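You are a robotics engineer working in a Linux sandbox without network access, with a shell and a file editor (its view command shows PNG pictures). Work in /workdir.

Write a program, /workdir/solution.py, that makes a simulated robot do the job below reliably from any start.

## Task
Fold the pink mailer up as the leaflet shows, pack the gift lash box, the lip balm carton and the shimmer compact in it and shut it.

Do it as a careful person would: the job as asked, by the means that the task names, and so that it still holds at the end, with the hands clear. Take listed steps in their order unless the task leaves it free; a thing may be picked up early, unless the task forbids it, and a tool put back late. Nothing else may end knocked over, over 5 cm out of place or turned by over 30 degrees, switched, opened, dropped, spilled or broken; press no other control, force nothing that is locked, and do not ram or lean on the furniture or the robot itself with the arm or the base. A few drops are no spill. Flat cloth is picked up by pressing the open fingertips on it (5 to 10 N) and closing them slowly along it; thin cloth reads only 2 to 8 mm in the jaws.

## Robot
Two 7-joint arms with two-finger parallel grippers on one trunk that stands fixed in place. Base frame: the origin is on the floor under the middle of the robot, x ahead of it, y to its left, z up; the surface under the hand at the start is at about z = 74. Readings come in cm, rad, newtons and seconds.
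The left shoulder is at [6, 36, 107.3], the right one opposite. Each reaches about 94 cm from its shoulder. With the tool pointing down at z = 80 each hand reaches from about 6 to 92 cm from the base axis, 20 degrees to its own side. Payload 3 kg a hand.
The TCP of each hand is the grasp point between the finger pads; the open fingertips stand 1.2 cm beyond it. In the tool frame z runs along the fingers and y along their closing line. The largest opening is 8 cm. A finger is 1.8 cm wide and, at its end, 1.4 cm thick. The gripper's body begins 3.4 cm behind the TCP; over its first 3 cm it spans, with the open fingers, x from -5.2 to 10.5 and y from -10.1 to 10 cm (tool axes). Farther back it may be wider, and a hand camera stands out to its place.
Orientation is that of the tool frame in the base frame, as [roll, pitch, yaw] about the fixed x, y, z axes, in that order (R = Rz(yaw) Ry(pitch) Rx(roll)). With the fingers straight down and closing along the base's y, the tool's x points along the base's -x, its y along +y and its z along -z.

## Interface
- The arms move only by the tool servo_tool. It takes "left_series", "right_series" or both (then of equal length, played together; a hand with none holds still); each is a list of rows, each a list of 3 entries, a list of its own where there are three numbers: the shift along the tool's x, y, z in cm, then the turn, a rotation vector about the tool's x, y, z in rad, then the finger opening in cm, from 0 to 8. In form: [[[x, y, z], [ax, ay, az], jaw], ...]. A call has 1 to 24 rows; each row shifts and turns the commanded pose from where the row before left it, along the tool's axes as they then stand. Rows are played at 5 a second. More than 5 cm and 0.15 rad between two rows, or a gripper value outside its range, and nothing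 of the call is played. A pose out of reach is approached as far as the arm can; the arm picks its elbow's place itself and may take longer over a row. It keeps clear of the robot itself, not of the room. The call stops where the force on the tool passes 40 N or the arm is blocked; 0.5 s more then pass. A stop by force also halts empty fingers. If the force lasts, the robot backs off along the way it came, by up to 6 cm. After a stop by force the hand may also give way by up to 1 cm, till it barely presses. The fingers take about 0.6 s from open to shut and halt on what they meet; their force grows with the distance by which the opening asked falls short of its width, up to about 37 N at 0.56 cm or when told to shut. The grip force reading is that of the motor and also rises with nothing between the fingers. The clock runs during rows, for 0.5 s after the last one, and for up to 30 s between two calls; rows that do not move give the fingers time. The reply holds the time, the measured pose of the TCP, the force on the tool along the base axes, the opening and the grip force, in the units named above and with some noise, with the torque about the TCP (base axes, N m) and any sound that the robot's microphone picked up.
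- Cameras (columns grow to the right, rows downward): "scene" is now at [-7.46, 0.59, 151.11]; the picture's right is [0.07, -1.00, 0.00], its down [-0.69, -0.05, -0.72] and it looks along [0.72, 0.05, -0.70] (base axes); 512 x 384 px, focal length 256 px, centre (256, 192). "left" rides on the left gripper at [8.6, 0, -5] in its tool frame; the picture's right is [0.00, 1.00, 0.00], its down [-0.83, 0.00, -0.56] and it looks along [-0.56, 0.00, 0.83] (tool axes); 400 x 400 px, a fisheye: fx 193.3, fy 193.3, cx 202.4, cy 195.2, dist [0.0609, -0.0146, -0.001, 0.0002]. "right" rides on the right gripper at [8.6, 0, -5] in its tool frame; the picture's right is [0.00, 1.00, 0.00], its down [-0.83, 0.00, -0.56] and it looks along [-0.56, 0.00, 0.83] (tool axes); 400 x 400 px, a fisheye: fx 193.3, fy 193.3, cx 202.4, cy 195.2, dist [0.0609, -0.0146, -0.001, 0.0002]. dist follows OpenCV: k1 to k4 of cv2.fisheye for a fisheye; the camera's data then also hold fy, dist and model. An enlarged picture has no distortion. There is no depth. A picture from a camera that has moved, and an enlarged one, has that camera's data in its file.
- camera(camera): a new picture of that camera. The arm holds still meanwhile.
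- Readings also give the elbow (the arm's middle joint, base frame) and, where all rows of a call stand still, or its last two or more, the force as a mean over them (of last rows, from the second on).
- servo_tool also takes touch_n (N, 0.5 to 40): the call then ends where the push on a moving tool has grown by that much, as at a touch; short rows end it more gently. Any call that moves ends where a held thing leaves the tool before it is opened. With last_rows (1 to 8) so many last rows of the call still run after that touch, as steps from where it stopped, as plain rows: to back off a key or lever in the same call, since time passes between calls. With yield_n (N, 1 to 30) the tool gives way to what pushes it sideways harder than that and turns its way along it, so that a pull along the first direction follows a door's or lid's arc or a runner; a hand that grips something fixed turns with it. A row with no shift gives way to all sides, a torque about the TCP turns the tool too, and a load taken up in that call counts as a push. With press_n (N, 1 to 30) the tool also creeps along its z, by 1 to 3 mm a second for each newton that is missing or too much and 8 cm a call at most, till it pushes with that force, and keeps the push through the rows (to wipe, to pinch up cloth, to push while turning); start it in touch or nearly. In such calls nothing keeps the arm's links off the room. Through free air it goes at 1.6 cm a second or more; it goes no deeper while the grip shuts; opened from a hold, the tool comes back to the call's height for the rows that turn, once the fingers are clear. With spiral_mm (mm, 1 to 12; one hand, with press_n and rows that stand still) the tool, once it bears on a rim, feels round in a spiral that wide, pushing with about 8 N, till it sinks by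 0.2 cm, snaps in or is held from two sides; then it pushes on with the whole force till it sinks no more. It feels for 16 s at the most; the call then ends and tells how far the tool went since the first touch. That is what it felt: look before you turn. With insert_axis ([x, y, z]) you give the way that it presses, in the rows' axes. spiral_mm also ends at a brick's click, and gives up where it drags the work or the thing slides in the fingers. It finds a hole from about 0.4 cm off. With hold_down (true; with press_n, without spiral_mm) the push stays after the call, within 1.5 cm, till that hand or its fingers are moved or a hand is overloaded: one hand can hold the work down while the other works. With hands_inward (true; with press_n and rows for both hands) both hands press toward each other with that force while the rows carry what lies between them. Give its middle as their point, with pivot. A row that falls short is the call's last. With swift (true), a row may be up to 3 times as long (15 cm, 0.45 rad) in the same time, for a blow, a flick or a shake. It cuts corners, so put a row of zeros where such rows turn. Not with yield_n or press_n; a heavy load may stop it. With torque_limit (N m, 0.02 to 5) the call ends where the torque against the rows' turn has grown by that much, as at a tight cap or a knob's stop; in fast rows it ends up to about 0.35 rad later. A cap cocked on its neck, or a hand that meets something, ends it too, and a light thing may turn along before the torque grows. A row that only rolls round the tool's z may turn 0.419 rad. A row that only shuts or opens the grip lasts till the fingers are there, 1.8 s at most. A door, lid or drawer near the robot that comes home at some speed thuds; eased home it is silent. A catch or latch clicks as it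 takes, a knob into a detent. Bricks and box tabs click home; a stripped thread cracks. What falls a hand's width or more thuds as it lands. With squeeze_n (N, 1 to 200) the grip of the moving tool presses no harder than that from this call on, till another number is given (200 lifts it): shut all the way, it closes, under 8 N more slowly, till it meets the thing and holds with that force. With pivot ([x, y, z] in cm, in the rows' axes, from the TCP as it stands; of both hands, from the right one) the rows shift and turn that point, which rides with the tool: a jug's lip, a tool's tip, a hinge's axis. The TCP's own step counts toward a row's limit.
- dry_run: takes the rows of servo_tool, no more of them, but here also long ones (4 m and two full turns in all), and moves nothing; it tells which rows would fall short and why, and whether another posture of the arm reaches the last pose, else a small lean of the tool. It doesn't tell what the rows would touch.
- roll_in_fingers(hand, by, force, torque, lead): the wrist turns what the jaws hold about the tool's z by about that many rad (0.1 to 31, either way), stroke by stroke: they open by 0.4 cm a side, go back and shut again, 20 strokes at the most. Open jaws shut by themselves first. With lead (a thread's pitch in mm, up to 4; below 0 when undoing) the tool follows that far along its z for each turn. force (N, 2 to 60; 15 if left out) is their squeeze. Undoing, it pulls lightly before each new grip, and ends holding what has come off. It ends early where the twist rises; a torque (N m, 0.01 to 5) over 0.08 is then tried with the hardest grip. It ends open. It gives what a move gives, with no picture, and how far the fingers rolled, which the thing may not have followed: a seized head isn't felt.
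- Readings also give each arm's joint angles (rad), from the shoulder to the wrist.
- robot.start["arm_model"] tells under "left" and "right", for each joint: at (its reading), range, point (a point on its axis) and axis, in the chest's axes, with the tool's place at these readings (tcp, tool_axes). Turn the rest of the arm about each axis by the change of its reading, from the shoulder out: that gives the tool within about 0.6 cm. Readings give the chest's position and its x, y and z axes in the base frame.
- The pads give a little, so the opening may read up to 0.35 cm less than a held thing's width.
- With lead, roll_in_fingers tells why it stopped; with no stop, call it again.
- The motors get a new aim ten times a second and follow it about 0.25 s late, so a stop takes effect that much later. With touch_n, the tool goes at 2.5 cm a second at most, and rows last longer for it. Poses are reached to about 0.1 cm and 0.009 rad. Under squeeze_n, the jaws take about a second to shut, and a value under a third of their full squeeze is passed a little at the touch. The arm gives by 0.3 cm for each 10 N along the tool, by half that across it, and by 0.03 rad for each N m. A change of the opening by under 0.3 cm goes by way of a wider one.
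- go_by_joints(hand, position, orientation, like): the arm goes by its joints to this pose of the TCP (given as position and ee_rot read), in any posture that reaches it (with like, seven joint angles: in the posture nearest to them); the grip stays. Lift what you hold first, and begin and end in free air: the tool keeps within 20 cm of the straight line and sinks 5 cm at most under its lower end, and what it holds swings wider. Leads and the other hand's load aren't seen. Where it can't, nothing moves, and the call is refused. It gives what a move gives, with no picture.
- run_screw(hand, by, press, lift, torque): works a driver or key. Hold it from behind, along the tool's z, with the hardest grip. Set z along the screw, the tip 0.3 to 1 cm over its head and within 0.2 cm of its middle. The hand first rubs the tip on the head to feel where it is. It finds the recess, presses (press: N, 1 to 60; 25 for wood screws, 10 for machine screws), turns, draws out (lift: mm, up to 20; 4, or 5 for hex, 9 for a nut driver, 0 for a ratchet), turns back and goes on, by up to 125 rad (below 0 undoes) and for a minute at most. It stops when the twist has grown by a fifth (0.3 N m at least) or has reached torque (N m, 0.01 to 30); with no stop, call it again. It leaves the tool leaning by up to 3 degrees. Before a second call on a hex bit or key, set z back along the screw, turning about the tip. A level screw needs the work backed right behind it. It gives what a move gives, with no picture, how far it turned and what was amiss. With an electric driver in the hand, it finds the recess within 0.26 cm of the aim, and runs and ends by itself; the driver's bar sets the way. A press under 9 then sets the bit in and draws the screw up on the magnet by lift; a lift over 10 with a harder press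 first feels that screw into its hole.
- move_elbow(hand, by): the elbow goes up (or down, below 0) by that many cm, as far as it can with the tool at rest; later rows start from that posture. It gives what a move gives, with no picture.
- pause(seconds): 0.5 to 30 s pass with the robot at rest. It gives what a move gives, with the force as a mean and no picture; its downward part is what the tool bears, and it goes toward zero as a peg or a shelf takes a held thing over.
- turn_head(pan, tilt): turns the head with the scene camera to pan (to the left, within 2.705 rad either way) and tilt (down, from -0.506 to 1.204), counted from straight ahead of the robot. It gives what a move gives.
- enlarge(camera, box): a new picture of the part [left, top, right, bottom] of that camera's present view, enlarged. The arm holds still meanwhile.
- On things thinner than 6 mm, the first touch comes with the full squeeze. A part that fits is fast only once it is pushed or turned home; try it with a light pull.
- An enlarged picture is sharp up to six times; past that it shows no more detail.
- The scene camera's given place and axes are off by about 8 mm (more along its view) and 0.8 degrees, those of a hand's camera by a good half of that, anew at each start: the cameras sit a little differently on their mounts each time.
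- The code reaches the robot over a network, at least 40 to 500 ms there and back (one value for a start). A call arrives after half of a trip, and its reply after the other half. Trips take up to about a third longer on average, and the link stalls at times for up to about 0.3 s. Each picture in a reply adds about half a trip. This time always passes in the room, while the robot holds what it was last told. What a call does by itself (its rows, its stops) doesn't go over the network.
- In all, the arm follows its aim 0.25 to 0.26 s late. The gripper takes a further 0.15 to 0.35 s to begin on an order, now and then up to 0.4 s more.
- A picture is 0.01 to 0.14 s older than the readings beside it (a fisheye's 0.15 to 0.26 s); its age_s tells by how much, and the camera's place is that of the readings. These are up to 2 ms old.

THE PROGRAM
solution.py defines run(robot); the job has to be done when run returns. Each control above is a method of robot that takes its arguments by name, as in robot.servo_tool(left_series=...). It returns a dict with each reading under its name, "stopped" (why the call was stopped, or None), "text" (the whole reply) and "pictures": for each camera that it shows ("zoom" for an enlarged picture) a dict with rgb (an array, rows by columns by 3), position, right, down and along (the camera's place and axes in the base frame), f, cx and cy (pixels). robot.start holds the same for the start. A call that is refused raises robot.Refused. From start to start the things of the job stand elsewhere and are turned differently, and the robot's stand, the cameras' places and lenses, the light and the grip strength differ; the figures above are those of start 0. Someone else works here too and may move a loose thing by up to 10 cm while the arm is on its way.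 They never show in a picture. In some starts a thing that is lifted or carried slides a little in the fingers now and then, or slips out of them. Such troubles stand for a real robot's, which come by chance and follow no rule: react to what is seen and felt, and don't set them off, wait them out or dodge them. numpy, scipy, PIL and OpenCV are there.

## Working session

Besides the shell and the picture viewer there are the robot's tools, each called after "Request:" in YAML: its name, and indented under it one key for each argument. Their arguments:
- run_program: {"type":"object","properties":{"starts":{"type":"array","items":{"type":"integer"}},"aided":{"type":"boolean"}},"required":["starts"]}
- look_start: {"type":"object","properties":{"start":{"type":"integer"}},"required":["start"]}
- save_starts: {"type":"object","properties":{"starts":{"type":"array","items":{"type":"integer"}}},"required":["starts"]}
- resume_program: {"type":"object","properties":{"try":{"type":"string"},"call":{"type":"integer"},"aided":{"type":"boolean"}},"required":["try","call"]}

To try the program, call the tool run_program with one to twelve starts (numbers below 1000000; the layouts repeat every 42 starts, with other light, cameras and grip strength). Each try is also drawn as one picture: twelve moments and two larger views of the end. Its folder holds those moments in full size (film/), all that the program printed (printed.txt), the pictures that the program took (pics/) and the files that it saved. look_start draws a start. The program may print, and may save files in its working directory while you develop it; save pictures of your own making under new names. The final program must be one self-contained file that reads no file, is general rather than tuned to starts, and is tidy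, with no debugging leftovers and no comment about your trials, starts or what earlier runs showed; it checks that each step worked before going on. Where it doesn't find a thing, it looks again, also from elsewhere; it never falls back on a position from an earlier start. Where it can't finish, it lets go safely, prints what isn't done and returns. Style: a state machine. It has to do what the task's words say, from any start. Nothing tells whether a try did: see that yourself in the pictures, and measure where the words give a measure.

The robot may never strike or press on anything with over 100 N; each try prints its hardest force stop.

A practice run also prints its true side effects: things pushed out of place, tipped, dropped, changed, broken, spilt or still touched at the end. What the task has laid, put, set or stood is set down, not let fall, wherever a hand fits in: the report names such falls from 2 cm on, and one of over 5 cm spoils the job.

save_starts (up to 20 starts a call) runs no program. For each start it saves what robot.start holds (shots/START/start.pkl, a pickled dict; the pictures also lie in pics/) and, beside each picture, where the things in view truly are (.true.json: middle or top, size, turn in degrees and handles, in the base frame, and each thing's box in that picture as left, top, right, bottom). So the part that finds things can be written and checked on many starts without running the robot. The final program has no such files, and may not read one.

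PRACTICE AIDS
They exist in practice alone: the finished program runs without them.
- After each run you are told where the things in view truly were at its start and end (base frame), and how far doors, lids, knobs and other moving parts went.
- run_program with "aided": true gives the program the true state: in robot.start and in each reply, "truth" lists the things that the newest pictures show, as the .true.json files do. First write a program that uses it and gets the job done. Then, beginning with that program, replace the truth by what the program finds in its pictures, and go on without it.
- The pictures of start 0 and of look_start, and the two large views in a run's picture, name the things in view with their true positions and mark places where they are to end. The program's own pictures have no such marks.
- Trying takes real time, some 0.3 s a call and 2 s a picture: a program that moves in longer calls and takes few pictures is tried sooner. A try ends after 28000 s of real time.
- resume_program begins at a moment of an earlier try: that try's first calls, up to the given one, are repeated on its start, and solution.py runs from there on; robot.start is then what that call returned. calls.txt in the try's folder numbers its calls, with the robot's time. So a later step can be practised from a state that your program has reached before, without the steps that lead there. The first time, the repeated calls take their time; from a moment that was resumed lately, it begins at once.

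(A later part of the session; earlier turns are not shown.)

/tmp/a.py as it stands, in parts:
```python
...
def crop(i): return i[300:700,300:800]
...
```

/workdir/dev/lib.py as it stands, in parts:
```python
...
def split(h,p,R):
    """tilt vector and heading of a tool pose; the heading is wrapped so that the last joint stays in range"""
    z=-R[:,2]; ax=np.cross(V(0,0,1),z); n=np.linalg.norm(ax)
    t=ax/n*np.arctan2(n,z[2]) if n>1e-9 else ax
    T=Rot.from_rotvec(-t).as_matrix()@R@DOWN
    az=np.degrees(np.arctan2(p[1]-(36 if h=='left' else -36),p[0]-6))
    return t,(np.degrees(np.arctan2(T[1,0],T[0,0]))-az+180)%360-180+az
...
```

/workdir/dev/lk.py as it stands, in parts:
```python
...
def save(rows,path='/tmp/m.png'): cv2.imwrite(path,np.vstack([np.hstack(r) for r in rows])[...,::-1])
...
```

```bash
cd /workdir; cat > dev/endshots.py <<'E'
import sys,glob
from PIL import Image, ImageDraw
ds=sorted(glob.glob(f'runs/{sys.argv[1]}_*'))
W=Image.new('RGB',(6*300,4*225))
for k,d in enumerate(ds):
    z=sorted(glob.glob(d+'/pics/*_zoom.png'))
    for j,f in enumerate((z[-2],z[-1])):
        i=Image.open(f).convert('RGB'); w,h=i.size; i=i.crop((w*.15,h*.15,w*.85,h*.9)).resize((300,225),Image.LANCZOS)
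        ImageDraw.Draw(i).text((3,3),d.split('start')[1],fill=(0,0,255))
        n=2*k+j; W.paste(i,(300*(n%6),225*(n//6)))
W.save('/tmp/ends.png')
E
python3 dev/endshots.py 075
```

```text
(no output)
```

View /tmp/ends.png

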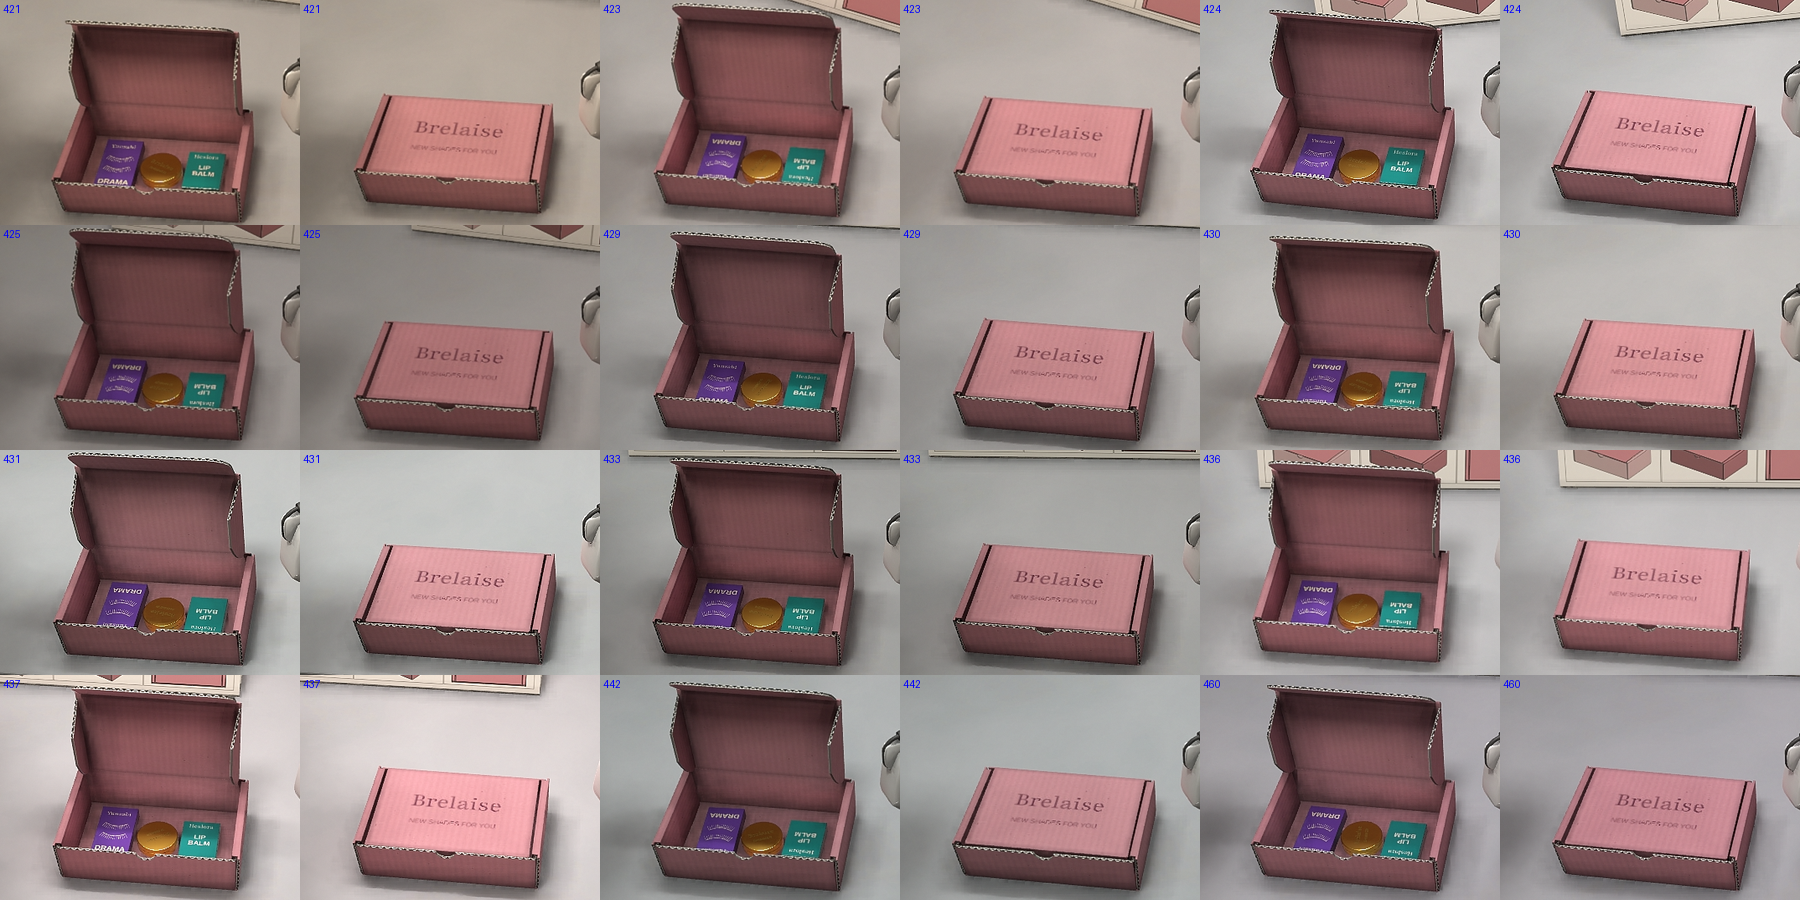

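Request:
run_program:
  starts: [443,445,446,450,451,452,453,454,455,458,459,461]

```text
start 443: the program ran to its end; ended at 950 s after 420 calls; force stops 0; side effects: none; picture: runs/076_start443/film.png
truly, at the start (base frame, cm): pink mailer middle [63.9, 0.9, 74.1], turned -25.0 degrees; gift lash box middle [52.4, -38.2, 75.4], turned -109.0 degrees; pink mailer inside top [64.1, 1.3, 74.3], turned -25.0 degrees; lip balm carton middle [55.2, -29.9, 75.4], turned -109.0 degrees; shimmer compact middle [58.0, -21.5, 75.4], turned 161.0 degrees; pink mailer left outer wall middle [51.7, 6.6, 74.1], turned to 0.0 degrees (shut 90.0, open 0.0); pink mailer left wall top middle [48.5, 8.1, 74.1], turned to 0.0 degrees (shut 90.0, open 0.0); pink mailer left front ear middle [48.2, -2.2, 74.1], turned to -0.0 degrees (shut 90.0, open 0.0); pink mailer left back ear middle [56.2, 14.9, 74.1], turned to 0.0 degrees (shut 90.0, open 0.0); pink mailer left inner wall middle [45.4, 9.5, 74.1], turned to 0.0 degrees (shut 90.0, open 0.0); pink mailer front wall middle [59.9, -7.7, 74.1], turned to 0.0 degrees (shut 90.0, open 0.0); pink mailer back wall middle [67.9, 9.6, 74.1], turned to -0.0 degrees (shut 90.0, open 0.0); pink mailer left lid wing middle [61.5, 23.1, 74.1], turned to 0.0 degrees (shut 90.0, open 0.0); pink mailer lid middle [71.9, 18.1, 74.1], turned to 0.0 degrees (shut 90.0, open 0.0); pink mailer right outer wall middle [76.1, -4.8, 74.1], turned to 0.0 degrees (shut 90.0, open 0.0); gift board middle [55.2, -29.9, 74.3], turned 161.0 degrees
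truly, at the end (base frame, cm): pink mailer middle [52.2, 21.8, 74.1], turned -91.0 degrees; pink mailer left wall top middle [52.3, 31.8, 80.5], turned to 87.7 degrees (shut 90.0, open 0.0); pink mailer left outer wall middle [52.4, 32.1, 77.3], turned to 89.6 degrees (shut 90.0, open 0.0); pink mailer left inner wall middle [52.3, 31.4, 77.4], turned to 91.7 degrees (shut 90.0, open 0.0); gift board middle [55.2, -29.9, 74.3], turned 161.0 degrees; pink mailer front wall middle [45.6, 21.9, 77.3], turned to 86.7 degrees (shut 90.0, open 0.0); pink mailer lid middle [52.3, 21.8, 80.2], turned to 91.8 degrees (shut 90.0, open 0.0); pink mailer tuck flap middle [46.1, 21.9, 77.2], turned to 87.7 degrees (shut 90.0, open 0.0); pink mailer back wall middle [58.6, 21.7, 77.3], turned to 90.3 degrees (shut 90.0, open 0.0)
truly, parts that move: pink mailer left outer wall turns from 90 (shut) to 0 (open) degrees: 0 at the start, -0.3 to 90.4 on the way, 89.6 at the end; pink mailer left wall top turns from 90 (shut) to 0 (open) degrees: 0 at the start, 0 to 97.9 on the way, 87.7 at the end; pink mailer left front ear turns from 90 (shut) to 0 (open) degrees: -0 at the start, -0 to 159.2 on the way, 89.5 at the end; pink mailer left back ear turns from 90 (shut) to 0 (open) degrees: 0 at the start, -50.6 to 144.7 on the way, 89.6 at the end; pink mailer left inner wall turns from 90 (shut) to 0 (open) degrees: 0 at the start, 0 to 109.6 on the way, 91.7 at the end; pink mailer front wall turns from 90 (shut) to 0 (open) degrees: 0 at the start, 0 to 98.4 on the way, 86.7 at the end; pink mailer back wall turns from 90 (shut) to 0 (open) degrees: -0 at the start, -0 to 153.9 on the way, 90.3 at the end; pink mailer left lid wing turns from 90 (shut) to 0 (open) degrees: 0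 at the start, 0 to 172 on the way, 95.7 at the end
The mailer is packed and shut.

start 445: the program ran to its end; ended at 877 s after 494 calls; force stops 0; side effects: none; picture: runs/076_start445/film.png
truly, at the start (base frame, cm): pink mailer middle [62.5, 16.3, 74.1], turned 17.0 degrees; gift lash box middle [65.0, -9.6, 75.4], turned 43.0 degrees; pink mailer inside top [62.4, 16.7, 74.3], turned 17.0 degrees; lip balm carton middle [58.6, -15.7, 75.4], turned 43.0 degrees; shimmer compact middle [52.2, -21.7, 75.4], turned -47.0 degrees; pink mailer lid middle [57.0, 34.4, 74.1], turned to 0.0 degrees (shut 90.0, open 0.0); pink mailer back wall middle [59.7, 25.5, 74.1], turned to -0.0 degrees (shut 90.0, open 0.0); gift board middle [58.6, -15.7, 74.3], turned -47.0 degrees; pink mailer right lid wing middle [68.0, 38.0, 74.1], turned to 0.0 degrees (shut 90.0, open 0.0); pink mailer right back ear middle [72.1, 29.1, 74.1], turned to 0.0 degrees (shut 90.0, open 0.0); pink mailer tuck flap middle [54.3, 43.1, 74.1], turned to -0.0 degrees (shut 90.0, open 0.0); pink mailer left lid wing middle [45.9, 31.2, 74.1], turned to 0.0 degrees (shut 90.0, open 0.0); pink mailer left back ear middle [47.5, 21.6, 74.1], turned to 0.0 degrees (shut 90.0, open 0.0); pink mailer right outer wall middle [75.4, 20.3, 74.1], turned to 0.0 degrees (shut 90.0, open 0.0); pink mailer right wall top middle [78.8, 21.3, 74.1], turned to 0.0 degrees (shut 90.0, open 0.0); pink mailer left outer wall middle [49.6, 12.4, 74.1], turned to 0.0 degrees (shut 90.0, open 0.0)
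truly, at the end (base frame, cm): pink mailer middle [52.0, 17.8, 74.1], turned -91.0 degrees; pink mailer left wall top middle [52.2, 27.8, 80.5], turned to 88.0 degrees (shut 90.0, open 0.0); pink mailer left front ear middle [48.3, 27.9, 77.4], turned to 89.6 degrees (shut 90.0, open 0.0); pink mailer left outer wall middle [52.2, 28.2, 77.3], turned to 89.6 degrees (shut 90.0, open 0.0); pink mailer left inner wall middle [52.2, 27.5, 77.4], turned to 91.3 degrees (shut 90.0, open 0.0); pink mailer front wall middle [45.3, 17.9, 77.3], turned to 84.5 degrees (shut 90.0, open 0.0); pink mailer lid middle [52.1, 17.8, 80.2], turned to 91.5 degrees (shut 90.0, open 0.0); pink mailer tuck flap middle [45.9, 17.9, 77.2], turned to 87.9 degrees (shut 90.0, open 0.0)
truly, parts that move: pink mailer lid turns from 90 (shut) to 0 (open) degrees: 0 at the start, -3.1 to 91.7 on the way, 91.5 at the end; pink mailer back wall turns from 90 (shut) to 0 (open) degrees: -0 at the start, -0 to 152.2 on the way, 90.6 at the end; pink mailer right lid wing turns from 90 (shut) to 0 (open) degrees: 0 at the start, 0 to 172 on the way, 94.3 at the end; pink mailer right back ear turns from 90 (shut) to 0 (open) degrees: 0 at the start, -44.2 to 146.2 on the way, 89.6 at the end; pink mailer tuck flap turns from 90 (shut) to 0 (open) degrees: -0 at the start, -0 to 114.1 on the way, 87.9 at the end; pink mailer left lid wing turns from 90 (shut) to 0 (open) degrees: 0 at the start, 0 to 172 on the way, 94 at the end; pink mailer left back ear turns from 90 (shut) to 0 (open) degrees: 0 at the start, -44.2 to 146.1 on the way, 89.6 at the end; pink mailer right outer wall turns from 90 (shut) to 0 (open) degrees: 0 at the start, -0.7 to 90.4 on the way, 89.6 at the end
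Could not pack the shimmer compact: the shimmer compact is not in the fingers.
The mailer is packed and shut.

start 446: the program ran to its end; ended at 795 s after 448 calls; force stops 0; side effects: none; picture: runs/076_start446/film.png
truly, at the start (base frame, cm): pink mailer middle [55.2, 11.2, 74.1], turned 28.0 degrees; gift lash box middle [46.1, -14.6, 75.4], turned 111.0 degrees; pink mailer inside top [55.1, 11.5, 74.3], turned 28.0 degrees; lip balm carton middle [49.3, -22.8, 75.4], turned 111.0 degrees; shimmer compact middle [52.5, -31.0, 75.4], turned 21.0 degrees; pink mailer right outer wall middle [67.2, 17.5, 74.1], turned to 0.0 degrees (shut 90.0, open 0.0); pink mailer right wall top middle [70.3, 19.1, 74.1], turned to 0.0 degrees (shut 90.0, open 0.0); pink mailer right front ear middle [71.0, 8.8, 74.1], turned to -0.0 degrees (shut 90.0, open 0.0); pink mailer right inner wall middle [73.3, 20.7, 74.1], turned to 0.0 degrees (shut 90.0, open 0.0); pink mailer right back ear middle [62.2, 25.5, 74.1], turned to 0.0 degrees (shut 90.0, open 0.0); mailer leaflet middle [91.2, 12.1, 87.3], turned -98.0 degrees; pink mailer front wall middle [59.7, 2.7, 74.1], turned to 0.0 degrees (shut 90.0, open 0.0); pink mailer back wall middle [50.8, 19.6, 74.1], turned to -0.0 degrees (shut 90.0, open 0.0); pink mailer right lid wing middle [56.6, 33.4, 74.1], turned to 0.0 degrees (shut 90.0, open 0.0); pink mailer lid middle [46.4, 27.9, 74.1], turned to 0.0 degrees (shut 90.0, open 0.0); gift board middle [49.3, -22.8, 74.3], turned 21.0 degrees
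truly, at the end (base frame, cm): pink mailer middle [50.7, 14.5, 74.1], turned -89.0 degrees; pink mailer left wall top middle [50.6, 24.5, 80.5], turned to 89.7 degrees (shut 90.0, open 0.0); pink mailer left outer wall middle [50.6, 24.9, 77.3], turned to 89.6 degrees (shut 90.0, open 0.0); pink mailer left inner wall middle [50.6, 24.1, 77.4], turned to 89.7 degrees (shut 90.0, open 0.0); gift board middle [49.3, -22.8, 74.3], turned 21.0 degrees; pink mailer lid middle [50.9, 14.5, 80.2], turned to 92.7 degrees (shut 90.0, open 0.0); pink mailer front wall middle [44.1, 14.4, 77.3], turned to 87.2 degrees (shut 90.0, open 0.0)
truly, parts that move: pink mailer right outer wall turns from 90 (shut) to 0 (open) degrees: 0 at the start, -0.7 to 90.4 on the way, 89.6 at the end; pink mailer right wall top turns from 90 (shut) to 0 (open) degrees: 0 at the start, 0 to 88.1 on the way, 84.2 at the end; pink mailer right front ear turns from 90 (shut) to 0 (open) degrees: -0 at the start, -0.1 to 157.4 on the way, 89.5 at the end; pink mailer right inner wall turns from 90 (shut) to 0 (open) degrees: 0 at the start, 0 to 121.7 on the way, 95.1 at the end; pink mailer right back ear turns from 90 (shut) to 0 (open) degrees: 0 at the start, -47.3 to 151.2 on the way, 89.6 at the end; pink mailer front wall turns from 90 (shut) to 0 (open) degrees: 0 at the start, 0 to 99.6 on the way, 87.2 at the end; pink mailer back wall turns from 90 (shut) to 0 (open) degrees: -0 at the start, -0 to 153 on the way, 89.4 at the end; pink mailer right lid wing turns from 90 (shut) to 0 (open) degrees: 0 at the start, 0 to 172 on the way, 93.8 at the end
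The mailer is packed and shut.

start 450: the program ran to its end; ended at 975 s after 472 calls; force stops 0; side effects: none; picture: runs/076_start450/film.png
truly, at the start (base frame, cm): pink mailer middle [51.5, 2.9, 74.1], turned 8.0 degrees; gift lash box middle [50.0, -31.6, 75.4], turned 170.0 degrees; pink mailer inside top [51.5, 3.3, 74.3], turned 8.0 degrees; lip balm carton middle [58.7, -33.2, 75.4], turned 170.0 degrees; shimmer compact middle [67.3, -34.7, 75.4], turned 80.0 degrees; gift board middle [58.7, -33.2, 74.3], turned 80.0 degrees; mailer leaflet middle [86.2, 0.9, 87.3], turned -89.0 degrees; pink mailer right back ear middle [63.0, 14.0, 74.1], turned to 0.0 degrees (shut 90.0, open 0.0); pink mailer right wall top middle [68.4, 5.2, 74.1], turned to 0.0 degrees (shut 90.0, open 0.0); pink mailer right inner wall middle [71.8, 5.7, 74.1], turned to 0.0 degrees (shut 90.0, open 0.0); pink mailer right outer wall middle [64.9, 4.8, 74.1], turned to 0.0 degrees (shut 90.0, open 0.0); pink mailer right lid wing middle [60.3, 23.4, 74.1], turned to 0.0 degrees (shut 90.0, open 0.0); pink mailer right front ear middle [65.6, -4.7, 74.1], turned to -0.0 degrees (shut 90.0, open 0.0); pink mailer back wall middle [50.2, 12.3, 74.1], turned to -0.0 degrees (shut 90.0, open 0.0); pink mailer front wall middle [52.9, -6.6, 74.1], turned to 0.0 degrees (shut 90.0, open 0.0); pink mailer lid middle [48.9, 21.6, 74.1], turned to 0.0 degrees (shut 90.0, open 0.0)
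truly, at the end (base frame, cm): pink mailer middle [50.9, 14.8, 74.1], turned -90.0 degrees; pink mailer left wall top middle [50.9, 24.9, 80.5], turned to 89.2 degrees (shut 90.0, open 0.0); pink mailer left front ear middle [47.1, 24.9, 77.4], turned to 89.5 degrees (shut 90.0, open 0.0); pink mailer left outer wall middle [50.9, 25.2, 77.3], turned to 89.6 degrees (shut 90.0, open 0.0); pink mailer left inner wall middle [50.9, 24.5, 77.4], turned to 90.2 degrees (shut 90.0, open 0.0); gift board middle [58.7, -33.2, 74.3], turned 80.0 degrees; pink mailer lid middle [51.0, 14.8, 80.2], turned to 92.1 degrees (shut 90.0, open 0.0); pink mailer front wall middle [44.2, 14.8, 77.3], turned to 85.8 degrees (shut 90.0, open 0.0); pink mailer tuck flap middle [44.8, 14.8, 77.2], turned to 87.3 degrees (shut 90.0, open 0.0)
truly, parts that move: pink mailer right back ear turns from 90 (shut) to 0 (open) degrees: 0 at the start, -43.6 to 146.7 on the way, 89.6 at the end; pink mailer right wall top turns from 90 (shut) to 0 (open) degrees: 0 at the start, -0.1 to 88.6 on the way, 86.2 at the end; pink mailer right inner wall turns from 90 (shut) to 0 (open) degrees: 0 at the start, 0 to 115.2 on the way, 93.1 at the end; pink mailer right outer wall turns from 90 (shut) to 0 (open) degrees: 0 at the start, -0.6 to 90.4 on the way, 89.6 at the end; pink mailer right lid wing turns from 90 (shut) to 0 (open) degrees: 0 at the start, 0 to 172 on the way, 95.8 at the end; pink mailer right front ear turns from 90 (shut) to 0 (open) degrees: -0 at the start, -0 to 156.6 on the way, 89.5 at the end; pink mailer back wall turns from 90 (shut) to 0 (open) degrees: -0 at the start, -0 to 152 on the way, 90 at the end; pink mailer front wall turns from 90 (shut) to 0 (open) degrees: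 0 at the start, 0 to 99.2 on the way, 85.8 at the end
Could not pack the shimmer compact: the shimmer compact is not in the fingers.
The mailer is packed and shut.

start 451: the program ran to its end; ended at 882 s after 444 calls; force stops 0; side effects: none; picture: runs/076_start451/film.png
truly, at the start (base frame, cm): pink mailer middle [62.5, 9.8, 74.1], turned 26.0 degrees; gift lash box middle [57.9, -35.2, 75.4], turned -112.0 degrees; pink mailer inside top [62.3, 10.2, 74.3], turned 26.0 degrees; lip balm carton middle [61.3, -27.0, 75.4], turned -112.0 degrees; shimmer compact middle [64.7, -18.9, 75.4], turned 158.0 degrees; pink mailer back wall middle [58.3, 18.4, 74.1], turned to -0.0 degrees (shut 90.0, open 0.0); pink mailer right back ear middle [69.9, 24.0, 74.1], turned to 0.0 degrees (shut 90.0, open 0.0); pink mailer right outer wall middle [74.6, 15.8, 74.1], turned to 0.0 degrees (shut 90.0, open 0.0); pink mailer lid middle [54.1, 26.9, 74.1], turned to 0.0 degrees (shut 90.0, open 0.0); pink mailer front wall middle [66.7, 1.3, 74.1], turned to 0.0 degrees (shut 90.0, open 0.0); pink mailer left back ear middle [46.8, 12.6, 74.1], turned to 0.0 degrees (shut 90.0, open 0.0); pink mailer right wall top middle [77.7, 17.3, 74.1], turned to 0.0 degrees (shut 90.0, open 0.0); gift board middle [61.3, -27.0, 74.3], turned 158.0 degrees; pink mailer left outer wall middle [50.4, 3.9, 74.1], turned to 0.0 degrees (shut 90.0, open 0.0); pink mailer right lid wing middle [64.4, 32.1, 74.1], turned to 0.0 degrees (shut 90.0, open 0.0); pink mailer right front ear middle [78.2, 7.1, 74.1], turned to -0.0 degrees (shut 90.0, open 0.0)
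truly, at the end (base frame, cm): pink mailer middle [52.5, 22.1, 74.1], turned -90.0 degrees; pink mailer left wall top middle [52.5, 32.1, 80.5], turned to 89.6 degrees (shut 90.0, open 0.0); pink mailer left outer wall middle [52.5, 32.5, 77.3], turned to 89.5 degrees (shut 90.0, open 0.0); pink mailer left inner wall middle [52.5, 31.8, 77.4], turned to 89.7 degrees (shut 90.0, open 0.0); pink mailer front wall middle [45.9, 22.1, 77.3], turned to 86.1 degrees (shut 90.0, open 0.0); pink mailer tuck flap middle [46.6, 22.1, 77.2], turned to 84.3 degrees (shut 90.0, open 0.0); pink mailer lid middle [53.0, 22.1, 80.2], turned to 94.8 degrees (shut 90.0, open 0.0); gift board middle [61.3, -27.0, 74.3], turned 158.0 degrees; pink mailer back wall middle [59.1, 22.1, 77.3], turned to 87.3 degrees (shut 90.0, open 0.0)
truly, parts that move: pink mailer back wall turns from 90 (shut) to 0 (open) degrees: -0 at the start, -0 to 152.1 on the way, 87.3 at the end; pink mailer right back ear turns from 90 (shut) to 0 (open) degrees: 0 at the start, -43.7 to 146.8 on the way, 89.5 at the end; pink mailer right outer wall turns from 90 (shut) to 0 (open) degrees: 0 at the start, -0.3 to 90.4 on the way, 89.5 at the end; pink mailer lid turns from 90 (shut) to 0 (open) degrees: 0 at the start, -3.2 to 94.8 on the way, 94.8 at the end; pink mailer front wall turns from 90 (shut) to 0 (open) degrees: 0 at the start, 0 to 98.7 on the way, 86.1 at the end; pink mailer left back ear turns from 90 (shut) to 0 (open) degrees: 0 at the start, -43.7 to 147.4 on the way, 89.5 at the end; pink mailer right wall top turns from 90 (shut) to 0 (open) degrees: 0 at the start, -0.2 to 88.2 on the way, 85.3 at the end; pink mailer left outer wall turns from 90 (shut) to 0 (open) degrees: 0 at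 the start, 0 to 90.5 on the way, 89.5 at the end
The mailer is packed and shut.

start 452: the program ran to its end; ended at 919 s after 443 calls; force stops 0; side effects: none; picture: runs/076_start452/film.png
truly, at the start (base frame, cm): pink mailer middle [46.0, 29.9, 74.1], turned -62.0 degrees; gift lash box middle [52.7, -17.6, 75.4], turned -163.0 degrees; pink mailer inside top [46.4, 30.1, 74.3], turned -62.0 degrees; lip balm carton middle [61.1, -15.0, 75.4], turned -163.0 degrees; shimmer compact middle [69.6, -12.5, 75.4], turned 107.0 degrees; pink mailer front wall middle [37.6, 25.5, 74.1], turned to 0.0 degrees (shut 90.0, open 0.0); pink mailer right outer wall middle [52.3, 18.0, 74.1], turned to 0.0 degrees (shut 90.0, open 0.0); pink mailer back wall middle [54.5, 34.4, 74.1], turned to -0.0 degrees (shut 90.0, open 0.0); pink mailer right front ear middle [43.7, 14.1, 74.1], turned to -0.0 degrees (shut 90.0, open 0.0); gift board middle [61.1, -15.0, 74.3], turned 107.0 degrees; pink mailer right wall top middle [53.9, 14.9, 74.1], turned to 0.0 degrees (shut 90.0, open 0.0); pink mailer left outer wall middle [39.7, 41.9, 74.1], turned to 0.0 degrees (shut 90.0, open 0.0); pink mailer left front ear middle [31.7, 36.9, 74.1], turned to -0.0 degrees (shut 90.0, open 0.0); pink mailer right back ear middle [60.3, 22.9, 74.1], turned to 0.0 degrees (shut 90.0, open 0.0); pink mailer right inner wall middle [55.5, 11.8, 74.1], turned to 0.0 degrees (shut 90.0, open 0.0); pink mailer left wall top middle [38.1, 44.9, 74.1], turned to 0.0 degrees (shut 90.0, open 0.0)
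truly, at the end (base frame, cm): pink mailer middle [51.0, 15.0, 74.1], turned -90.0 degrees; pink mailer left wall top middle [51.0, 25.0, 80.5], turned to 87.9 degrees (shut 90.0, open 0.0); pink mailer left outer wall middle [51.0, 25.3, 77.3], turned to 89.6 degrees (shut 90.0, open 0.0); pink mailer left inner wall middle [51.0, 24.6, 77.4], turned to 91.5 degrees (shut 90.0, open 0.0); pink mailer lid middle [51.0, 15.0, 80.2], turned to 90.9 degrees (shut 90.0, open 0.0); pink mailer front wall middle [44.4, 15.0, 77.3], turned to 87.0 degrees (shut 90.0, open 0.0); pink mailer tuck flap middle [44.9, 15.0, 77.2], turned to 88.7 degrees (shut 90.0, open 0.0)
truly, parts that move: pink mailer front wall turns from 90 (shut) to 0 (open) degrees: 0 at the start, 0 to 98.5 on the way, 87 at the end; pink mailer right outer wall turns from 90 (shut) to 0 (open) degrees: 0 at the start, -0.2 to 90.4 on the way, 89.6 at the end; pink mailer back wall turns from 90 (shut) to 0 (open) degrees: -0 at the start, -0 to 151.7 on the way, 91.2 at the end; pink mailer right front ear turns from 90 (shut) to 0 (open) degrees: -0 at the start, -0 to 153.8 on the way, 89.5 at the end; pink mailer right wall top turns from 90 (shut) to 0 (open) degrees: 0 at the start, -0.2 to 88.5 on the way, 85.8 at the end; pink mailer left outer wall turns from 90 (shut) to 0 (open) degrees: 0 at the start, -0.8 to 90.4 on the way, 89.6 at the end; pink mailer left front ear turns from 90 (shut) to 0 (open) degrees: -0 at the start, -0 to 156.7 on the way, 89.5 at the end; pink mailer right back ear turns from 90 (shut) to 0 (open) degrees: 0 at the start, -42.5 to 148.5 on the way, 89.6 at the end
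The mailer is packed and shut.

start 453: the program ran to its end; ended at 913 s after 434 calls; force stops 0; side effects: none; picture: runs/076_start453/film.png
truly, at the start (base frame, cm): pink mailer middle [53.3, 21.2, 74.1], turned -74.0 degrees; gift lash box middle [57.0, -19.3, 75.4], turned 0.0 degrees; pink mailer inside top [53.6, 21.4, 74.3], turned -74.0 degrees; lip balm carton middle [48.2, -19.4, 75.4], turned 0.0 degrees; shimmer compact middle [39.4, -19.5, 75.4], turned -90.0 degrees; pink mailer left outer wall middle [49.5, 34.2, 74.1], turned to 0.0 degrees (shut 90.0, open 0.0); pink mailer front wall middle [44.1, 18.6, 74.1], turned to 0.0 degrees (shut 90.0, open 0.0); pink mailer back wall middle [62.4, 23.9, 74.1], turned to -0.0 degrees (shut 90.0, open 0.0); pink mailer left front ear middle [40.6, 30.9, 74.1], turned to -0.0 degrees (shut 90.0, open 0.0); pink mailer left wall top middle [48.5, 37.5, 74.1], turned to 0.0 degrees (shut 90.0, open 0.0); pink mailer left back ear middle [58.7, 36.2, 74.1], turned to 0.0 degrees (shut 90.0, open 0.0); pink mailer left inner wall middle [47.5, 40.8, 74.1], turned to 0.0 degrees (shut 90.0, open 0.0); pink mailer right outer wall middle [57.1, 8.3, 74.1], turned to 0.0 degrees (shut 90.0, open 0.0); gift board middle [48.2, -19.4, 74.3], turned -90.0 degrees; pink mailer right front ear middle [47.8, 6.2, 74.1], turned to -0.0 degrees (shut 90.0, open 0.0); pink mailer lid middle [71.4, 26.6, 74.1], turned to 0.0 degrees (shut 90.0, open 0.0)
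truly, at the end (base frame, cm): pink mailer middle [51.1, 14.8, 74.1], turned -92.0 degrees; pink mailer left wall top middle [51.4, 24.8, 80.5], turned to 88.8 degrees (shut 90.0, open 0.0); pink mailer left outer wall middle [51.4, 25.1, 77.3], turned to 89.6 degrees (shut 90.0, open 0.0); pink mailer left inner wall middle [51.4, 24.4, 77.4], turned to 90.6 degrees (shut 90.0, open 0.0); gift board middle [48.2, -19.4, 74.3], turned -90.0 degrees; pink mailer front wall middle [44.6, 15.0, 77.3], turned to 87.6 degrees (shut 90.0, open 0.0); pink mailer lid middle [51.1, 14.8, 80.2], turned to 90.9 degrees (shut 90.0, open 0.0); pink mailer tuck flap middle [45.0, 15.0, 77.2], turned to 88.7 degrees (shut 90.0, open 0.0)
truly, parts that move: pink mailer left outer wall turns from 90 (shut) to 0 (open) degrees: 0 at the start, 0 to 90.5 on the way, 89.6 at the end; pink mailer front wall turns from 90 (shut) to 0 (open) degrees: 0 at the start, 0 to 97.4 on the way, 87.6 at the end; pink mailer back wall turns from 90 (shut) to 0 (open) degrees: -0 at the start, -0 to 152.3 on the way, 91.2 at the end; pink mailer left front ear turns from 90 (shut) to 0 (open) degrees: -0 at the start, -0 to 158.3 on the way, 89.5 at the end; pink mailer left wall top turns from 90 (shut) to 0 (open) degrees: 0 at the start, 0 to 96.3 on the way, 88.8 at the end; pink mailer left back ear turns from 90 (shut) to 0 (open) degrees: 0 at the start, -44.9 to 146.9 on the way, 89.6 at the end; pink mailer left inner wall turns from 90 (shut) to 0 (open) degrees: 0 at the start, 0 to 108.9 on the way, 90.6 at the end; pink mailer right outer wall turns from 90 (shut) to 0 (open) degrees: 0 at the start, 0 to 90.4 on the way, 89.6 at the end
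The mailer is packed and shut.

start 454: the program ran to its end; ended at 774 s after 432 calls; force stops 0; side effects: none; picture: runs/076_start454/film.png
truly, at the start (base frame, cm): pink mailer middle [58.8, -7.6, 74.1], turned -19.0 degrees; gift lash box middle [63.9, -34.7, 75.4], turned 11.0 degrees; pink mailer inside top [58.9, -7.3, 74.3], turned -19.0 degrees; lip balm carton middle [55.3, -36.5, 75.4], turned 11.0 degrees; shimmer compact middle [46.7, -38.2, 75.4], turned -79.0 degrees; pink mailer back wall middle [62.0, 1.4, 74.1], turned to -0.0 degrees (shut 90.0, open 0.0); pink mailer left outer wall middle [46.1, -3.2, 74.1], turned to 0.0 degrees (shut 90.0, open 0.0); pink mailer left back ear middle [49.8, 5.5, 74.1], turned to 0.0 degrees (shut 90.0, open 0.0); gift board middle [55.3, -36.5, 74.3], turned -79.0 degrees; pink mailer front wall middle [55.6, -16.6, 74.1], turned to 0.0 degrees (shut 90.0, open 0.0); pink mailer left wall top middle [42.8, -2.0, 74.1], turned to 0.0 degrees (shut 90.0, open 0.0); pink mailer lid middle [65.1, 10.2, 74.1], turned to 0.0 degrees (shut 90.0, open 0.0); pink mailer left front ear middle [43.5, -12.3, 74.1], turned to -0.0 degrees (shut 90.0, open 0.0); pink mailer right outer wall middle [71.5, -12.1, 74.1], turned to 0.0 degrees (shut 90.0, open 0.0); pink mailer right back ear middle [74.1, -3.0, 74.1], turned to 0.0 degrees (shut 90.0, open 0.0); pink mailer left inner wall middle [39.5, -0.9, 74.1], turned to 0.0 degrees (shut 90.0, open 0.0)
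truly, at the end (base frame, cm): pink mailer middle [52.4, 21.9, 74.1], turned -91.0 degrees; pink mailer left wall top middle [52.5, 31.9, 80.5], turned to 89.2 degrees (shut 90.0, open 0.0); pink mailer left outer wall middle [52.5, 32.2, 77.3], turned to 89.6 degrees (shut 90.0, open 0.0); pink mailer left inner wall middle [52.5, 31.5, 77.4], turned to 90.1 degrees (shut 90.0, open 0.0); gift board middle [55.3, -36.5, 74.3], turned -79.0 degrees; pink mailer front wall middle [45.8, 21.9, 77.3], turned to 87.2 degrees (shut 90.0, open 0.0); pink mailer lid middle [52.5, 21.9, 80.2], turned to 91.7 degrees (shut 90.0, open 0.0); pink mailer tuck flap middle [46.3, 21.9, 77.2], turned to 87.7 degrees (shut 90.0, open 0.0); pink mailer back wall middle [58.8, 21.8, 77.3], turned to 90.4 degrees (shut 90.0, open 0.0)
truly, parts that move: pink mailer back wall turns from 90 (shut) to 0 (open) degrees: -0 at the start, -0 to 152 on the way, 90.4 at the end; pink mailer left outer wall turns from 90 (shut) to 0 (open) degrees: 0 at the start, 0 to 90.5 on the way, 89.6 at the end; pink mailer left back ear turns from 90 (shut) to 0 (open) degrees: 0 at the start, -43.6 to 146.8 on the way, 89.6 at the end; pink mailer front wall turns from 90 (shut) to 0 (open) degrees: 0 at the start, 0 to 97.7 on the way, 87.2 at the end; pink mailer left wall top turns from 90 (shut) to 0 (open) degrees: 0 at the start, 0 to 97.3 on the way, 89.2 at the end; pink mailer lid turns from 90 (shut) to 0 (open) degrees: 0 at the start, -2.9 to 92.4 on the way, 91.7 at the end; pink mailer left front ear turns from 90 (shut) to 0 (open) degrees: -0 at the start, -0 to 156.1 on the way, 89.5 at the end; pink mailer right outer wall turns from 90 (shut) to 0 (open) degrees: 0 at the start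, -0.6 to 90.4 on the way, 89.6 at the end
The mailer is packed and shut.

start 455: the program ran to its end; ended at 1042 s after 512 calls; force stops 0; side effects: none; picture: runs/076_start455/film.png
truly, at the start (base frame, cm): pink mailer middle [57.0, 24.5, 74.1], turned -71.0 degrees; gift lash box middle [74.7, -15.4, 75.4], turned 67.0 degrees; pink mailer inside top [57.4, 24.6, 74.3], turned -71.0 degrees; lip balm carton middle [71.3, -23.5, 75.4], turned 67.0 degrees; shimmer compact middle [67.9, -31.6, 75.4], turned -23.0 degrees; pink mailer right outer wall middle [61.4, 11.7, 74.1], turned to 0.0 degrees (shut 90.0, open 0.0); pink mailer back wall middle [66.1, 27.6, 74.1], turned to -0.0 degrees (shut 90.0, open 0.0); pink mailer front wall middle [48.0, 21.3, 74.1], turned to 0.0 degrees (shut 90.0, open 0.0); pink mailer right back ear middle [70.1, 15.4, 74.1], turned to 0.0 degrees (shut 90.0, open 0.0); pink mailer right wall top middle [62.6, 8.4, 74.1], turned to 0.0 degrees (shut 90.0, open 0.0); pink mailer right front ear middle [52.3, 9.2, 74.1], turned to -0.0 degrees (shut 90.0, open 0.0); pink mailer right inner wall middle [63.7, 5.2, 74.1], turned to 0.0 degrees (shut 90.0, open 0.0); pink mailer left outer wall middle [52.6, 37.2, 74.1], turned to 0.0 degrees (shut 90.0, open 0.0); pink mailer lid middle [74.9, 30.6, 74.1], turned to 0.0 degrees (shut 90.0, open 0.0); pink mailer right lid wing middle [78.8, 19.8, 74.1], turned to 0.0 degrees (shut 90.0, open 0.0); pink mailer left back ear middle [61.7, 39.7, 74.1], turned to 0.0 degrees (shut 90.0, open 0.0)
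truly, at the end (base frame, cm): pink mailer middle [52.5, 21.9, 74.1], turned -91.0 degrees; pink mailer left wall top middle [52.6, 31.9, 80.5], turned to 87.6 degrees (shut 90.0, open 0.0); pink mailer left outer wall middle [52.6, 32.3, 77.3], turned to 89.6 degrees (shut 90.0, open 0.0); pink mailer left inner wall middle [52.6, 31.6, 77.4], turned to 91.8 degrees (shut 90.0, open 0.0); pink mailer front wall middle [45.9, 22.0, 77.3], turned to 87.2 degrees (shut 90.0, open 0.0); pink mailer lid middle [52.5, 21.9, 80.2], turned to 90.9 degrees (shut 90.0, open 0.0); pink mailer tuck flap middle [46.3, 22.0, 77.2], turned to 88.7 degrees (shut 90.0, open 0.0); pink mailer back wall middle [58.8, 21.8, 77.3], turned to 91.2 degrees (shut 90.0, open 0.0)
truly, parts that move: pink mailer right outer wall turns from 90 (shut) to 0 (open) degrees: 0 at the start, -1.1 to 90.5 on the way, 89.6 at the end; pink mailer back wall turns from 90 (shut) to 0 (open) degrees: -0 at the start, -0.8 to 152.5 on the way, 91.2 at the end; pink mailer front wall turns from 90 (shut) to 0 (open) degrees: 0 at the start, 0 to 99 on the way, 87.2 at the end; pink mailer right back ear turns from 90 (shut) to 0 (open) degrees: 0 at the start, -45.3 to 148.9 on the way, 89.6 at the end; pink mailer right wall top turns from 90 (shut) to 0 (open) degrees: 0 at the start, 0 to 87.6 on the way, 85.7 at the end; pink mailer right front ear turns from 90 (shut) to 0 (open) degrees: -0 at the start, -0.2 to 154 on the way, 89.5 at the end; pink mailer right inner wall turns from 90 (shut) to 0 (open) degrees: 0 at the start, 0 to 112.1 on the way, 93.6 at the end; pink mailer left outer wall turns from 90 (shut) to 0 (open) degrees: 0 at the start, -1 to 90.5 on the way, 89.6 at the end
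Could not fold up the back wall: the mailer slipped from the fingers.
Could not pack the lip balm carton: the lip balm carton is not in the fingers.
The mailer is packed and shut.

start 458: the program ran to its end; ended at 900 s after 462 calls; force stops 1, the hardest at 40 N; side effects: none; picture: runs/076_start458/film.png
truly, at the start (base frame, cm): pink mailer middle [50.2, 17.9, 74.2], turned -107.0 degrees; gift lash box middle [54.4, -27.9, 75.4], turned -80.0 degrees; pink mailer inside top [50.6, 17.8, 74.3], turned -107.0 degrees; lip balm carton middle [53.0, -19.2, 75.4], turned -80.0 degrees; shimmer compact middle [51.5, -10.5, 75.4], turned -170.0 degrees; pink mailer left back ear middle [63.0, 27.5, 74.2], turned to 0.0 degrees (shut 90.0, open 0.0); pink mailer left lid wing middle [71.8, 23.4, 74.2], turned to 0.0 degrees (shut 90.0, open 0.0); pink mailer back wall middle [59.3, 15.1, 74.2], turned to -0.0 degrees (shut 90.0, open 0.0); gift board middle [53.0, -19.2, 74.3], turned -170.0 degrees; pink mailer lid middle [68.3, 12.4, 74.2], turned to 0.0 degrees (shut 90.0, open 0.0); pink mailer left outer wall middle [54.1, 30.8, 74.2], turned to -0.0 degrees (shut 90.0, open 0.0); pink mailer left wall top middle [55.2, 34.2, 74.2], turned to 0.0 degrees (shut 90.0, open 0.0); pink mailer left inner wall middle [56.2, 37.4, 74.2], turned to 0.0 degrees (shut 90.0, open 0.0); pink mailer tuck flap middle [76.9, 9.7, 74.1], turned to 0.0 degrees (shut 90.0, open 0.0); pink mailer left front ear middle [44.9, 33.0, 74.2], turned to -0.0 degrees (shut 90.0, open 0.0); pink mailer right lid wing middle [65.1, 1.3, 74.2], turned to 0.0 degrees (shut 90.0, open 0.0)
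truly, at the end (base frame, cm): pink mailer middle [51.4, 15.0, 74.1], turned -90.0 degrees; pink mailer left wall top middle [51.5, 25.0, 80.4], turned to 91.2 degrees (shut 90.0, open 0.0); pink mailer left front ear middle [47.7, 25.1, 77.4], turned to 89.5 degrees (shut 90.0, open 0.0); pink mailer left outer wall middle [51.5, 25.4, 77.3], turned to 89.5 degrees (shut 90.0, open 0.0); pink mailer left inner wall middle [51.5, 24.7, 77.3], turned to 88.1 degrees (shut 90.0, open 0.0); pink mailer front wall middle [44.7, 15.1, 77.3], turned to 85.5 degrees (shut 90.0, open 0.0); pink mailer lid middle [51.7, 15.0, 80.2], turned to 94.0 degrees (shut 90.0, open 0.0); pink mailer tuck flap middle [45.4, 15.1, 77.2], turned to 85.2 degrees (shut 90.0, open 0.0)
truly, parts that move: pink mailer left back ear turns from 90 (shut) to 0 (open) degrees: 0 at the start, -50.3 to 146.6 on the way, 89.5 at the end; pink mailer left lid wing turns from 90 (shut) to 0 (open) degrees: 0 at the start, 0 to 172 on the way, 94.6 at the end; pink mailer back wall turns from 90 (shut) to 0 (open) degrees: -0 at the start, -0 to 153.9 on the way, 88.1 at the end; pink mailer lid turns from 90 (shut) to 0 (open) degrees: 0 at the start, -3.3 to 94.1 on the way, 94 at the end; pink mailer left outer wall turns from 90 (shut) to 0 (open) degrees: -0 at the start, -0.2 to 90.3 on the way, 89.5 at the end; pink mailer left wall top turns from 90 (shut) to 0 (open) degrees: 0 at the start, 0 to 98 on the way, 91.2 at the end; pink mailer left inner wall turns from 90 (shut) to 0 (open) degrees: 0 at the start, 0 to 104.7 on the way, 88.1 at the end; pink mailer tuck flap turns from 90 (shut) to 0 (open) degrees: 0 at the start, 0 to 114.4 on the way, 85.2 at the end
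Could not roll in the left side: stopped in row 1 (left hand): the arm was blocked (arm near the other arm); the commanded pose is now the measured one.
Could not roll in the left side: stopped in row 4 (left hand): the force on the tool passed its limit at 40 N (the readings are from after the stop); the commanded pose is now the measured one.
The mailer is packed and shut.

start 459: the program ran to its end; ended at 981 s after 468 calls; force stops 2, the hardest at 40 N; side effects: none; picture: runs/076_start459/film.png
truly, at the start (base frame, cm): pink mailer middle [56.3, 5.1, 74.1], turned -66.0 degrees; gift lash box middle [68.0, -30.5, 75.4], turned 17.0 degrees; pink mailer inside top [56.6, 5.2, 74.3], turned -66.0 degrees; lip balm carton middle [59.6, -33.1, 75.4], turned 17.0 degrees; shimmer compact middle [51.2, -35.7, 75.4], turned -73.0 degrees; pink mailer back wall middle [65.0, 8.9, 74.1], turned to -0.0 degrees (shut 90.0, open 0.0); pink mailer left outer wall middle [50.8, 17.4, 74.1], turned to 0.0 degrees (shut 90.0, open 0.0); pink mailer left back ear middle [59.7, 20.6, 74.1], turned to 0.0 degrees (shut 90.0, open 0.0); pink mailer front wall middle [47.6, 1.2, 74.1], turned to 0.0 degrees (shut 90.0, open 0.0); pink mailer left wall top middle [49.4, 20.6, 74.1], turned to 0.0 degrees (shut 90.0, open 0.0); pink mailer left front ear middle [42.5, 13.1, 74.1], turned to -0.0 degrees (shut 90.0, open 0.0); pink mailer left inner wall middle [48.1, 23.8, 74.1], turned to 0.0 degrees (shut 90.0, open 0.0); pink mailer lid middle [73.6, 12.7, 74.1], turned to 0.0 degrees (shut 90.0, open 0.0); pink mailer right outer wall middle [61.7, -7.3, 74.1], turned to 0.0 degrees (shut 90.0, open 0.0); pink mailer left lid wing middle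 [69.1, 23.3, 74.1], turned to 0.0 degrees (shut 90.0, open 0.0); pink mailer right back ear middle [70.1, -2.9, 74.1], turned to 0.0 degrees (shut 90.0, open 0.0)
truly, at the end (base frame, cm): pink mailer middle [51.5, 22.2, 74.1], turned -90.0 degrees; pink mailer left wall top middle [51.4, 32.3, 80.5], turned to 84.5 degrees (shut 90.0, open 0.0); pink mailer left outer wall middle [51.4, 32.6, 77.3], turned to 89.6 degrees (shut 90.0, open 0.0); pink mailer left inner wall middle [51.4, 31.9, 77.4], turned to 94.8 degrees (shut 90.0, open 0.0); pink mailer lid middle [51.5, 22.2, 80.2], turned to 90.9 degrees (shut 90.0, open 0.0); pink mailer front wall middle [45.0, 22.2, 77.3], turned to 87.8 degrees (shut 90.0, open 0.0); pink mailer tuck flap middle [45.3, 22.2, 77.2], turned to 88.7 degrees (shut 90.0, open 0.0); gift board middle [59.6, -33.1, 74.3], turned -73.0 degrees; pink mailer back wall middle [57.8, 22.3, 77.3], turned to 91.2 degrees (shut 90.0, open 0.0)
truly, parts that move: pink mailer back wall turns from 90 (shut) to 0 (open) degrees: -0 at the start, -0.1 to 152.2 on the way, 91.2 at the end; pink mailer left outer wall turns from 90 (shut) to 0 (open) degrees: 0 at the start, -0.1 to 90.2 on the way, 89.6 at the end; pink mailer left back ear turns from 90 (shut) to 0 (open) degrees: 0 at the start, -44.5 to 143.3 on the way, 89.6 at the end; pink mailer front wall turns from 90 (shut) to 0 (open) degrees: 0 at the start, 0 to 97.3 on the way, 87.8 at the end; pink mailer left wall top turns from 90 (shut) to 0 (open) degrees: 0 at the start, 0 to 98 on the way, 84.5 at the end; pink mailer left front ear turns from 90 (shut) to 0 (open) degrees: -0 at the start, -0 to 155.8 on the way, 89.5 at the end; pink mailer left inner wall turns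 from 90 (shut) to 0 (open) degrees: 0 at the start, 0 to 110.1 on the way, 94.8 at the end; pink mailer lid turns from 90 (shut) to 0 (open) degrees: 0 at the start, -3.1 to 92.4 on the way, 90.9 at the end
Could not roll in the left side: stopped in row 10 (left hand): the force on the tool passed its limit at 40 N (the readings are from after the stop); the commanded pose is now the measured one.
Could not fold the right wing: stopped in row 2 (left hand): the force on the tool passed its limit at 40 N (the readings are from after the stop); the commanded pose is now the measured one.
The mailer is packed and shut.

start 461: the program ran to its end; ended at 846 s after 464 calls; force stops 0; side effects: none; picture: runs/076_start461/film.png
truly, at the start (base frame, cm): pink mailer middle [65.0, -3.6, 74.1], turned -21.0 degrees; gift lash box middle [56.9, -33.2, 75.4], turned -169.0 degrees; pink mailer inside top [65.2, -3.2, 74.3], turned -21.0 degrees; lip balm carton middle [65.6, -31.5, 75.4], turned -169.0 degrees; shimmer compact middle [74.2, -29.9, 75.4], turned 101.0 degrees; pink mailer left inner wall middle [46.0, 3.8, 74.1], turned to 0.0 degrees (shut 90.0, open 0.0); pink mailer left wall top middle [49.2, 2.5, 74.1], turned to 0.0 degrees (shut 90.0, open 0.0); pink mailer left outer wall middle [52.4, 1.3, 74.1], turned to 0.0 degrees (shut 90.0, open 0.0); pink mailer left back ear middle [56.4, 9.8, 74.1], turned to 0.0 degrees (shut 90.0, open 0.0); gift board middle [65.6, -31.5, 74.3], turned 101.0 degrees; pink mailer left front ear middle [49.6, -7.7, 74.1], turned to -0.0 degrees (shut 90.0, open 0.0); pink mailer left lid wing middle [61.1, 18.4, 74.1], turned to 0.0 degrees (shut 90.0, open 0.0); pink mailer back wall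 middle [68.5, 5.3, 74.1], turned to -0.0 degrees (shut 90.0, open 0.0); pink mailer front wall middle [61.6, -12.5, 74.1], turned to 0.0 degrees (shut 90.0, open 0.0); pink mailer lid middle [71.8, 14.1, 74.1], turned to 0.0 degrees (shut 90.0, open 0.0); pink mailer right front ear middle [73.6, -17.0, 74.1], turned to -0.0 degrees (shut 90.0, open 0.0)
truly, at the end (base frame, cm): pink mailer middle [50.9, 22.0, 74.1], turned -90.0 degrees; gift lash box middle [50.9, 27.1, 75.1], turned -90.0 degrees; pink mailer inside top [51.3, 22.0, 74.3], turned -90.0 degrees; lip balm carton middle [50.8, 16.9, 75.1], turned -90.0 degrees; shimmer compact middle [66.7, -21.6, 76.5], turned -25.0 degrees; pink mailer left lid wing middle [58.2, 33.5, 86.8], turned to 1.1 degrees (shut 90.0, open 0.0); pink mailer left wall top middle [51.0, 32.0, 80.5], turned to 89.9 degrees (shut 90.0, open 0.0); pink mailer left outer wall middle [51.0, 32.3, 77.3], turned to 89.5 degrees (shut 90.0, open 0.0); pink mailer left inner wall middle [51.0, 31.6, 77.4], turned to 89.5 degrees (shut 90.0, open 0.0); pink mailer left back ear middle [54.7, 32.0, 77.4], turned to 89.5 degrees (shut 90.0, open 0.0); pink mailer tuck flap middle [58.8, 21.9, 95.7], turned to -0.0 degrees (shut 90.0, open 0.0); pink mailer lid middle [58.2, 21.9, 86.7], turned to 0.3 degrees (shut 90.0, open 0.0); pink mailer front wall middle [44.3, 22.0, 77.3], turned to 86.7 degrees (shut 90.0, open 0.0); pink mailer back wall middle [57.5, 21.9, 77.3], turned to 85.9 degrees (shut 90.0, open 0.0); gift board middle [65.6, -31.5, 74.3], turned 101.0 degrees
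truly, parts that move: pink mailer left inner wall turns from 90 (shut) to 0 (open) degrees: 0 at the start, 0 to 110.1 on the way, 89.5 at the end; pink mailer left wall top turns from 90 (shut) to 0 (open) degrees: 0 at the start, 0 to 97.3 on the way, 89.9 at the end; pink mailer left outer wall turns from 90 (shut) to 0 (open) degrees: 0 at the start, -0.5 to 90.4 on the way, 89.5 at the end; pink mailer left back ear turns from 90 (shut) to 0 (open) degrees: 0 at the start, -40.7 to 146.7 on the way, 89.5 at the end; pink mailer left front ear turns from 90 (shut) to 0 (open) degrees: -0 at the start, -0 to 157 on the way, 89.5 at the end; pink mailer left lid wing turns from 90 (shut) to 0 (open) degrees: 0 at the start, 0 to 12.3 on the way, 1.1 at the end; pink mailer back wall turns from 90 (shut) to 0 (open) degrees: -0 at the start, -0.1 to 151.3 on the way, 85.9 at the end; pink mailer front wall turns from 90 (shut) to 0 (open) degrees: 0 at the start, 0 to 99.1 on the way, 86.7 at the end
Could not pack the shimmer compact: the shimmer compact is not in the fingers.
Could not pack the shimmer compact: the shimmer compact is not seen.
Could not pack the shimmer compact: the shimmer compact is not seen.
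Could not pack the shimmer compact: the shimmer compact is not seen.
Could not pack the shimmer compact: the shimmer compact is not seen.
Not done: pack the shimmer compact, fold the tuck flap, fold the right wing, fold the left wing, shut the lid.
```

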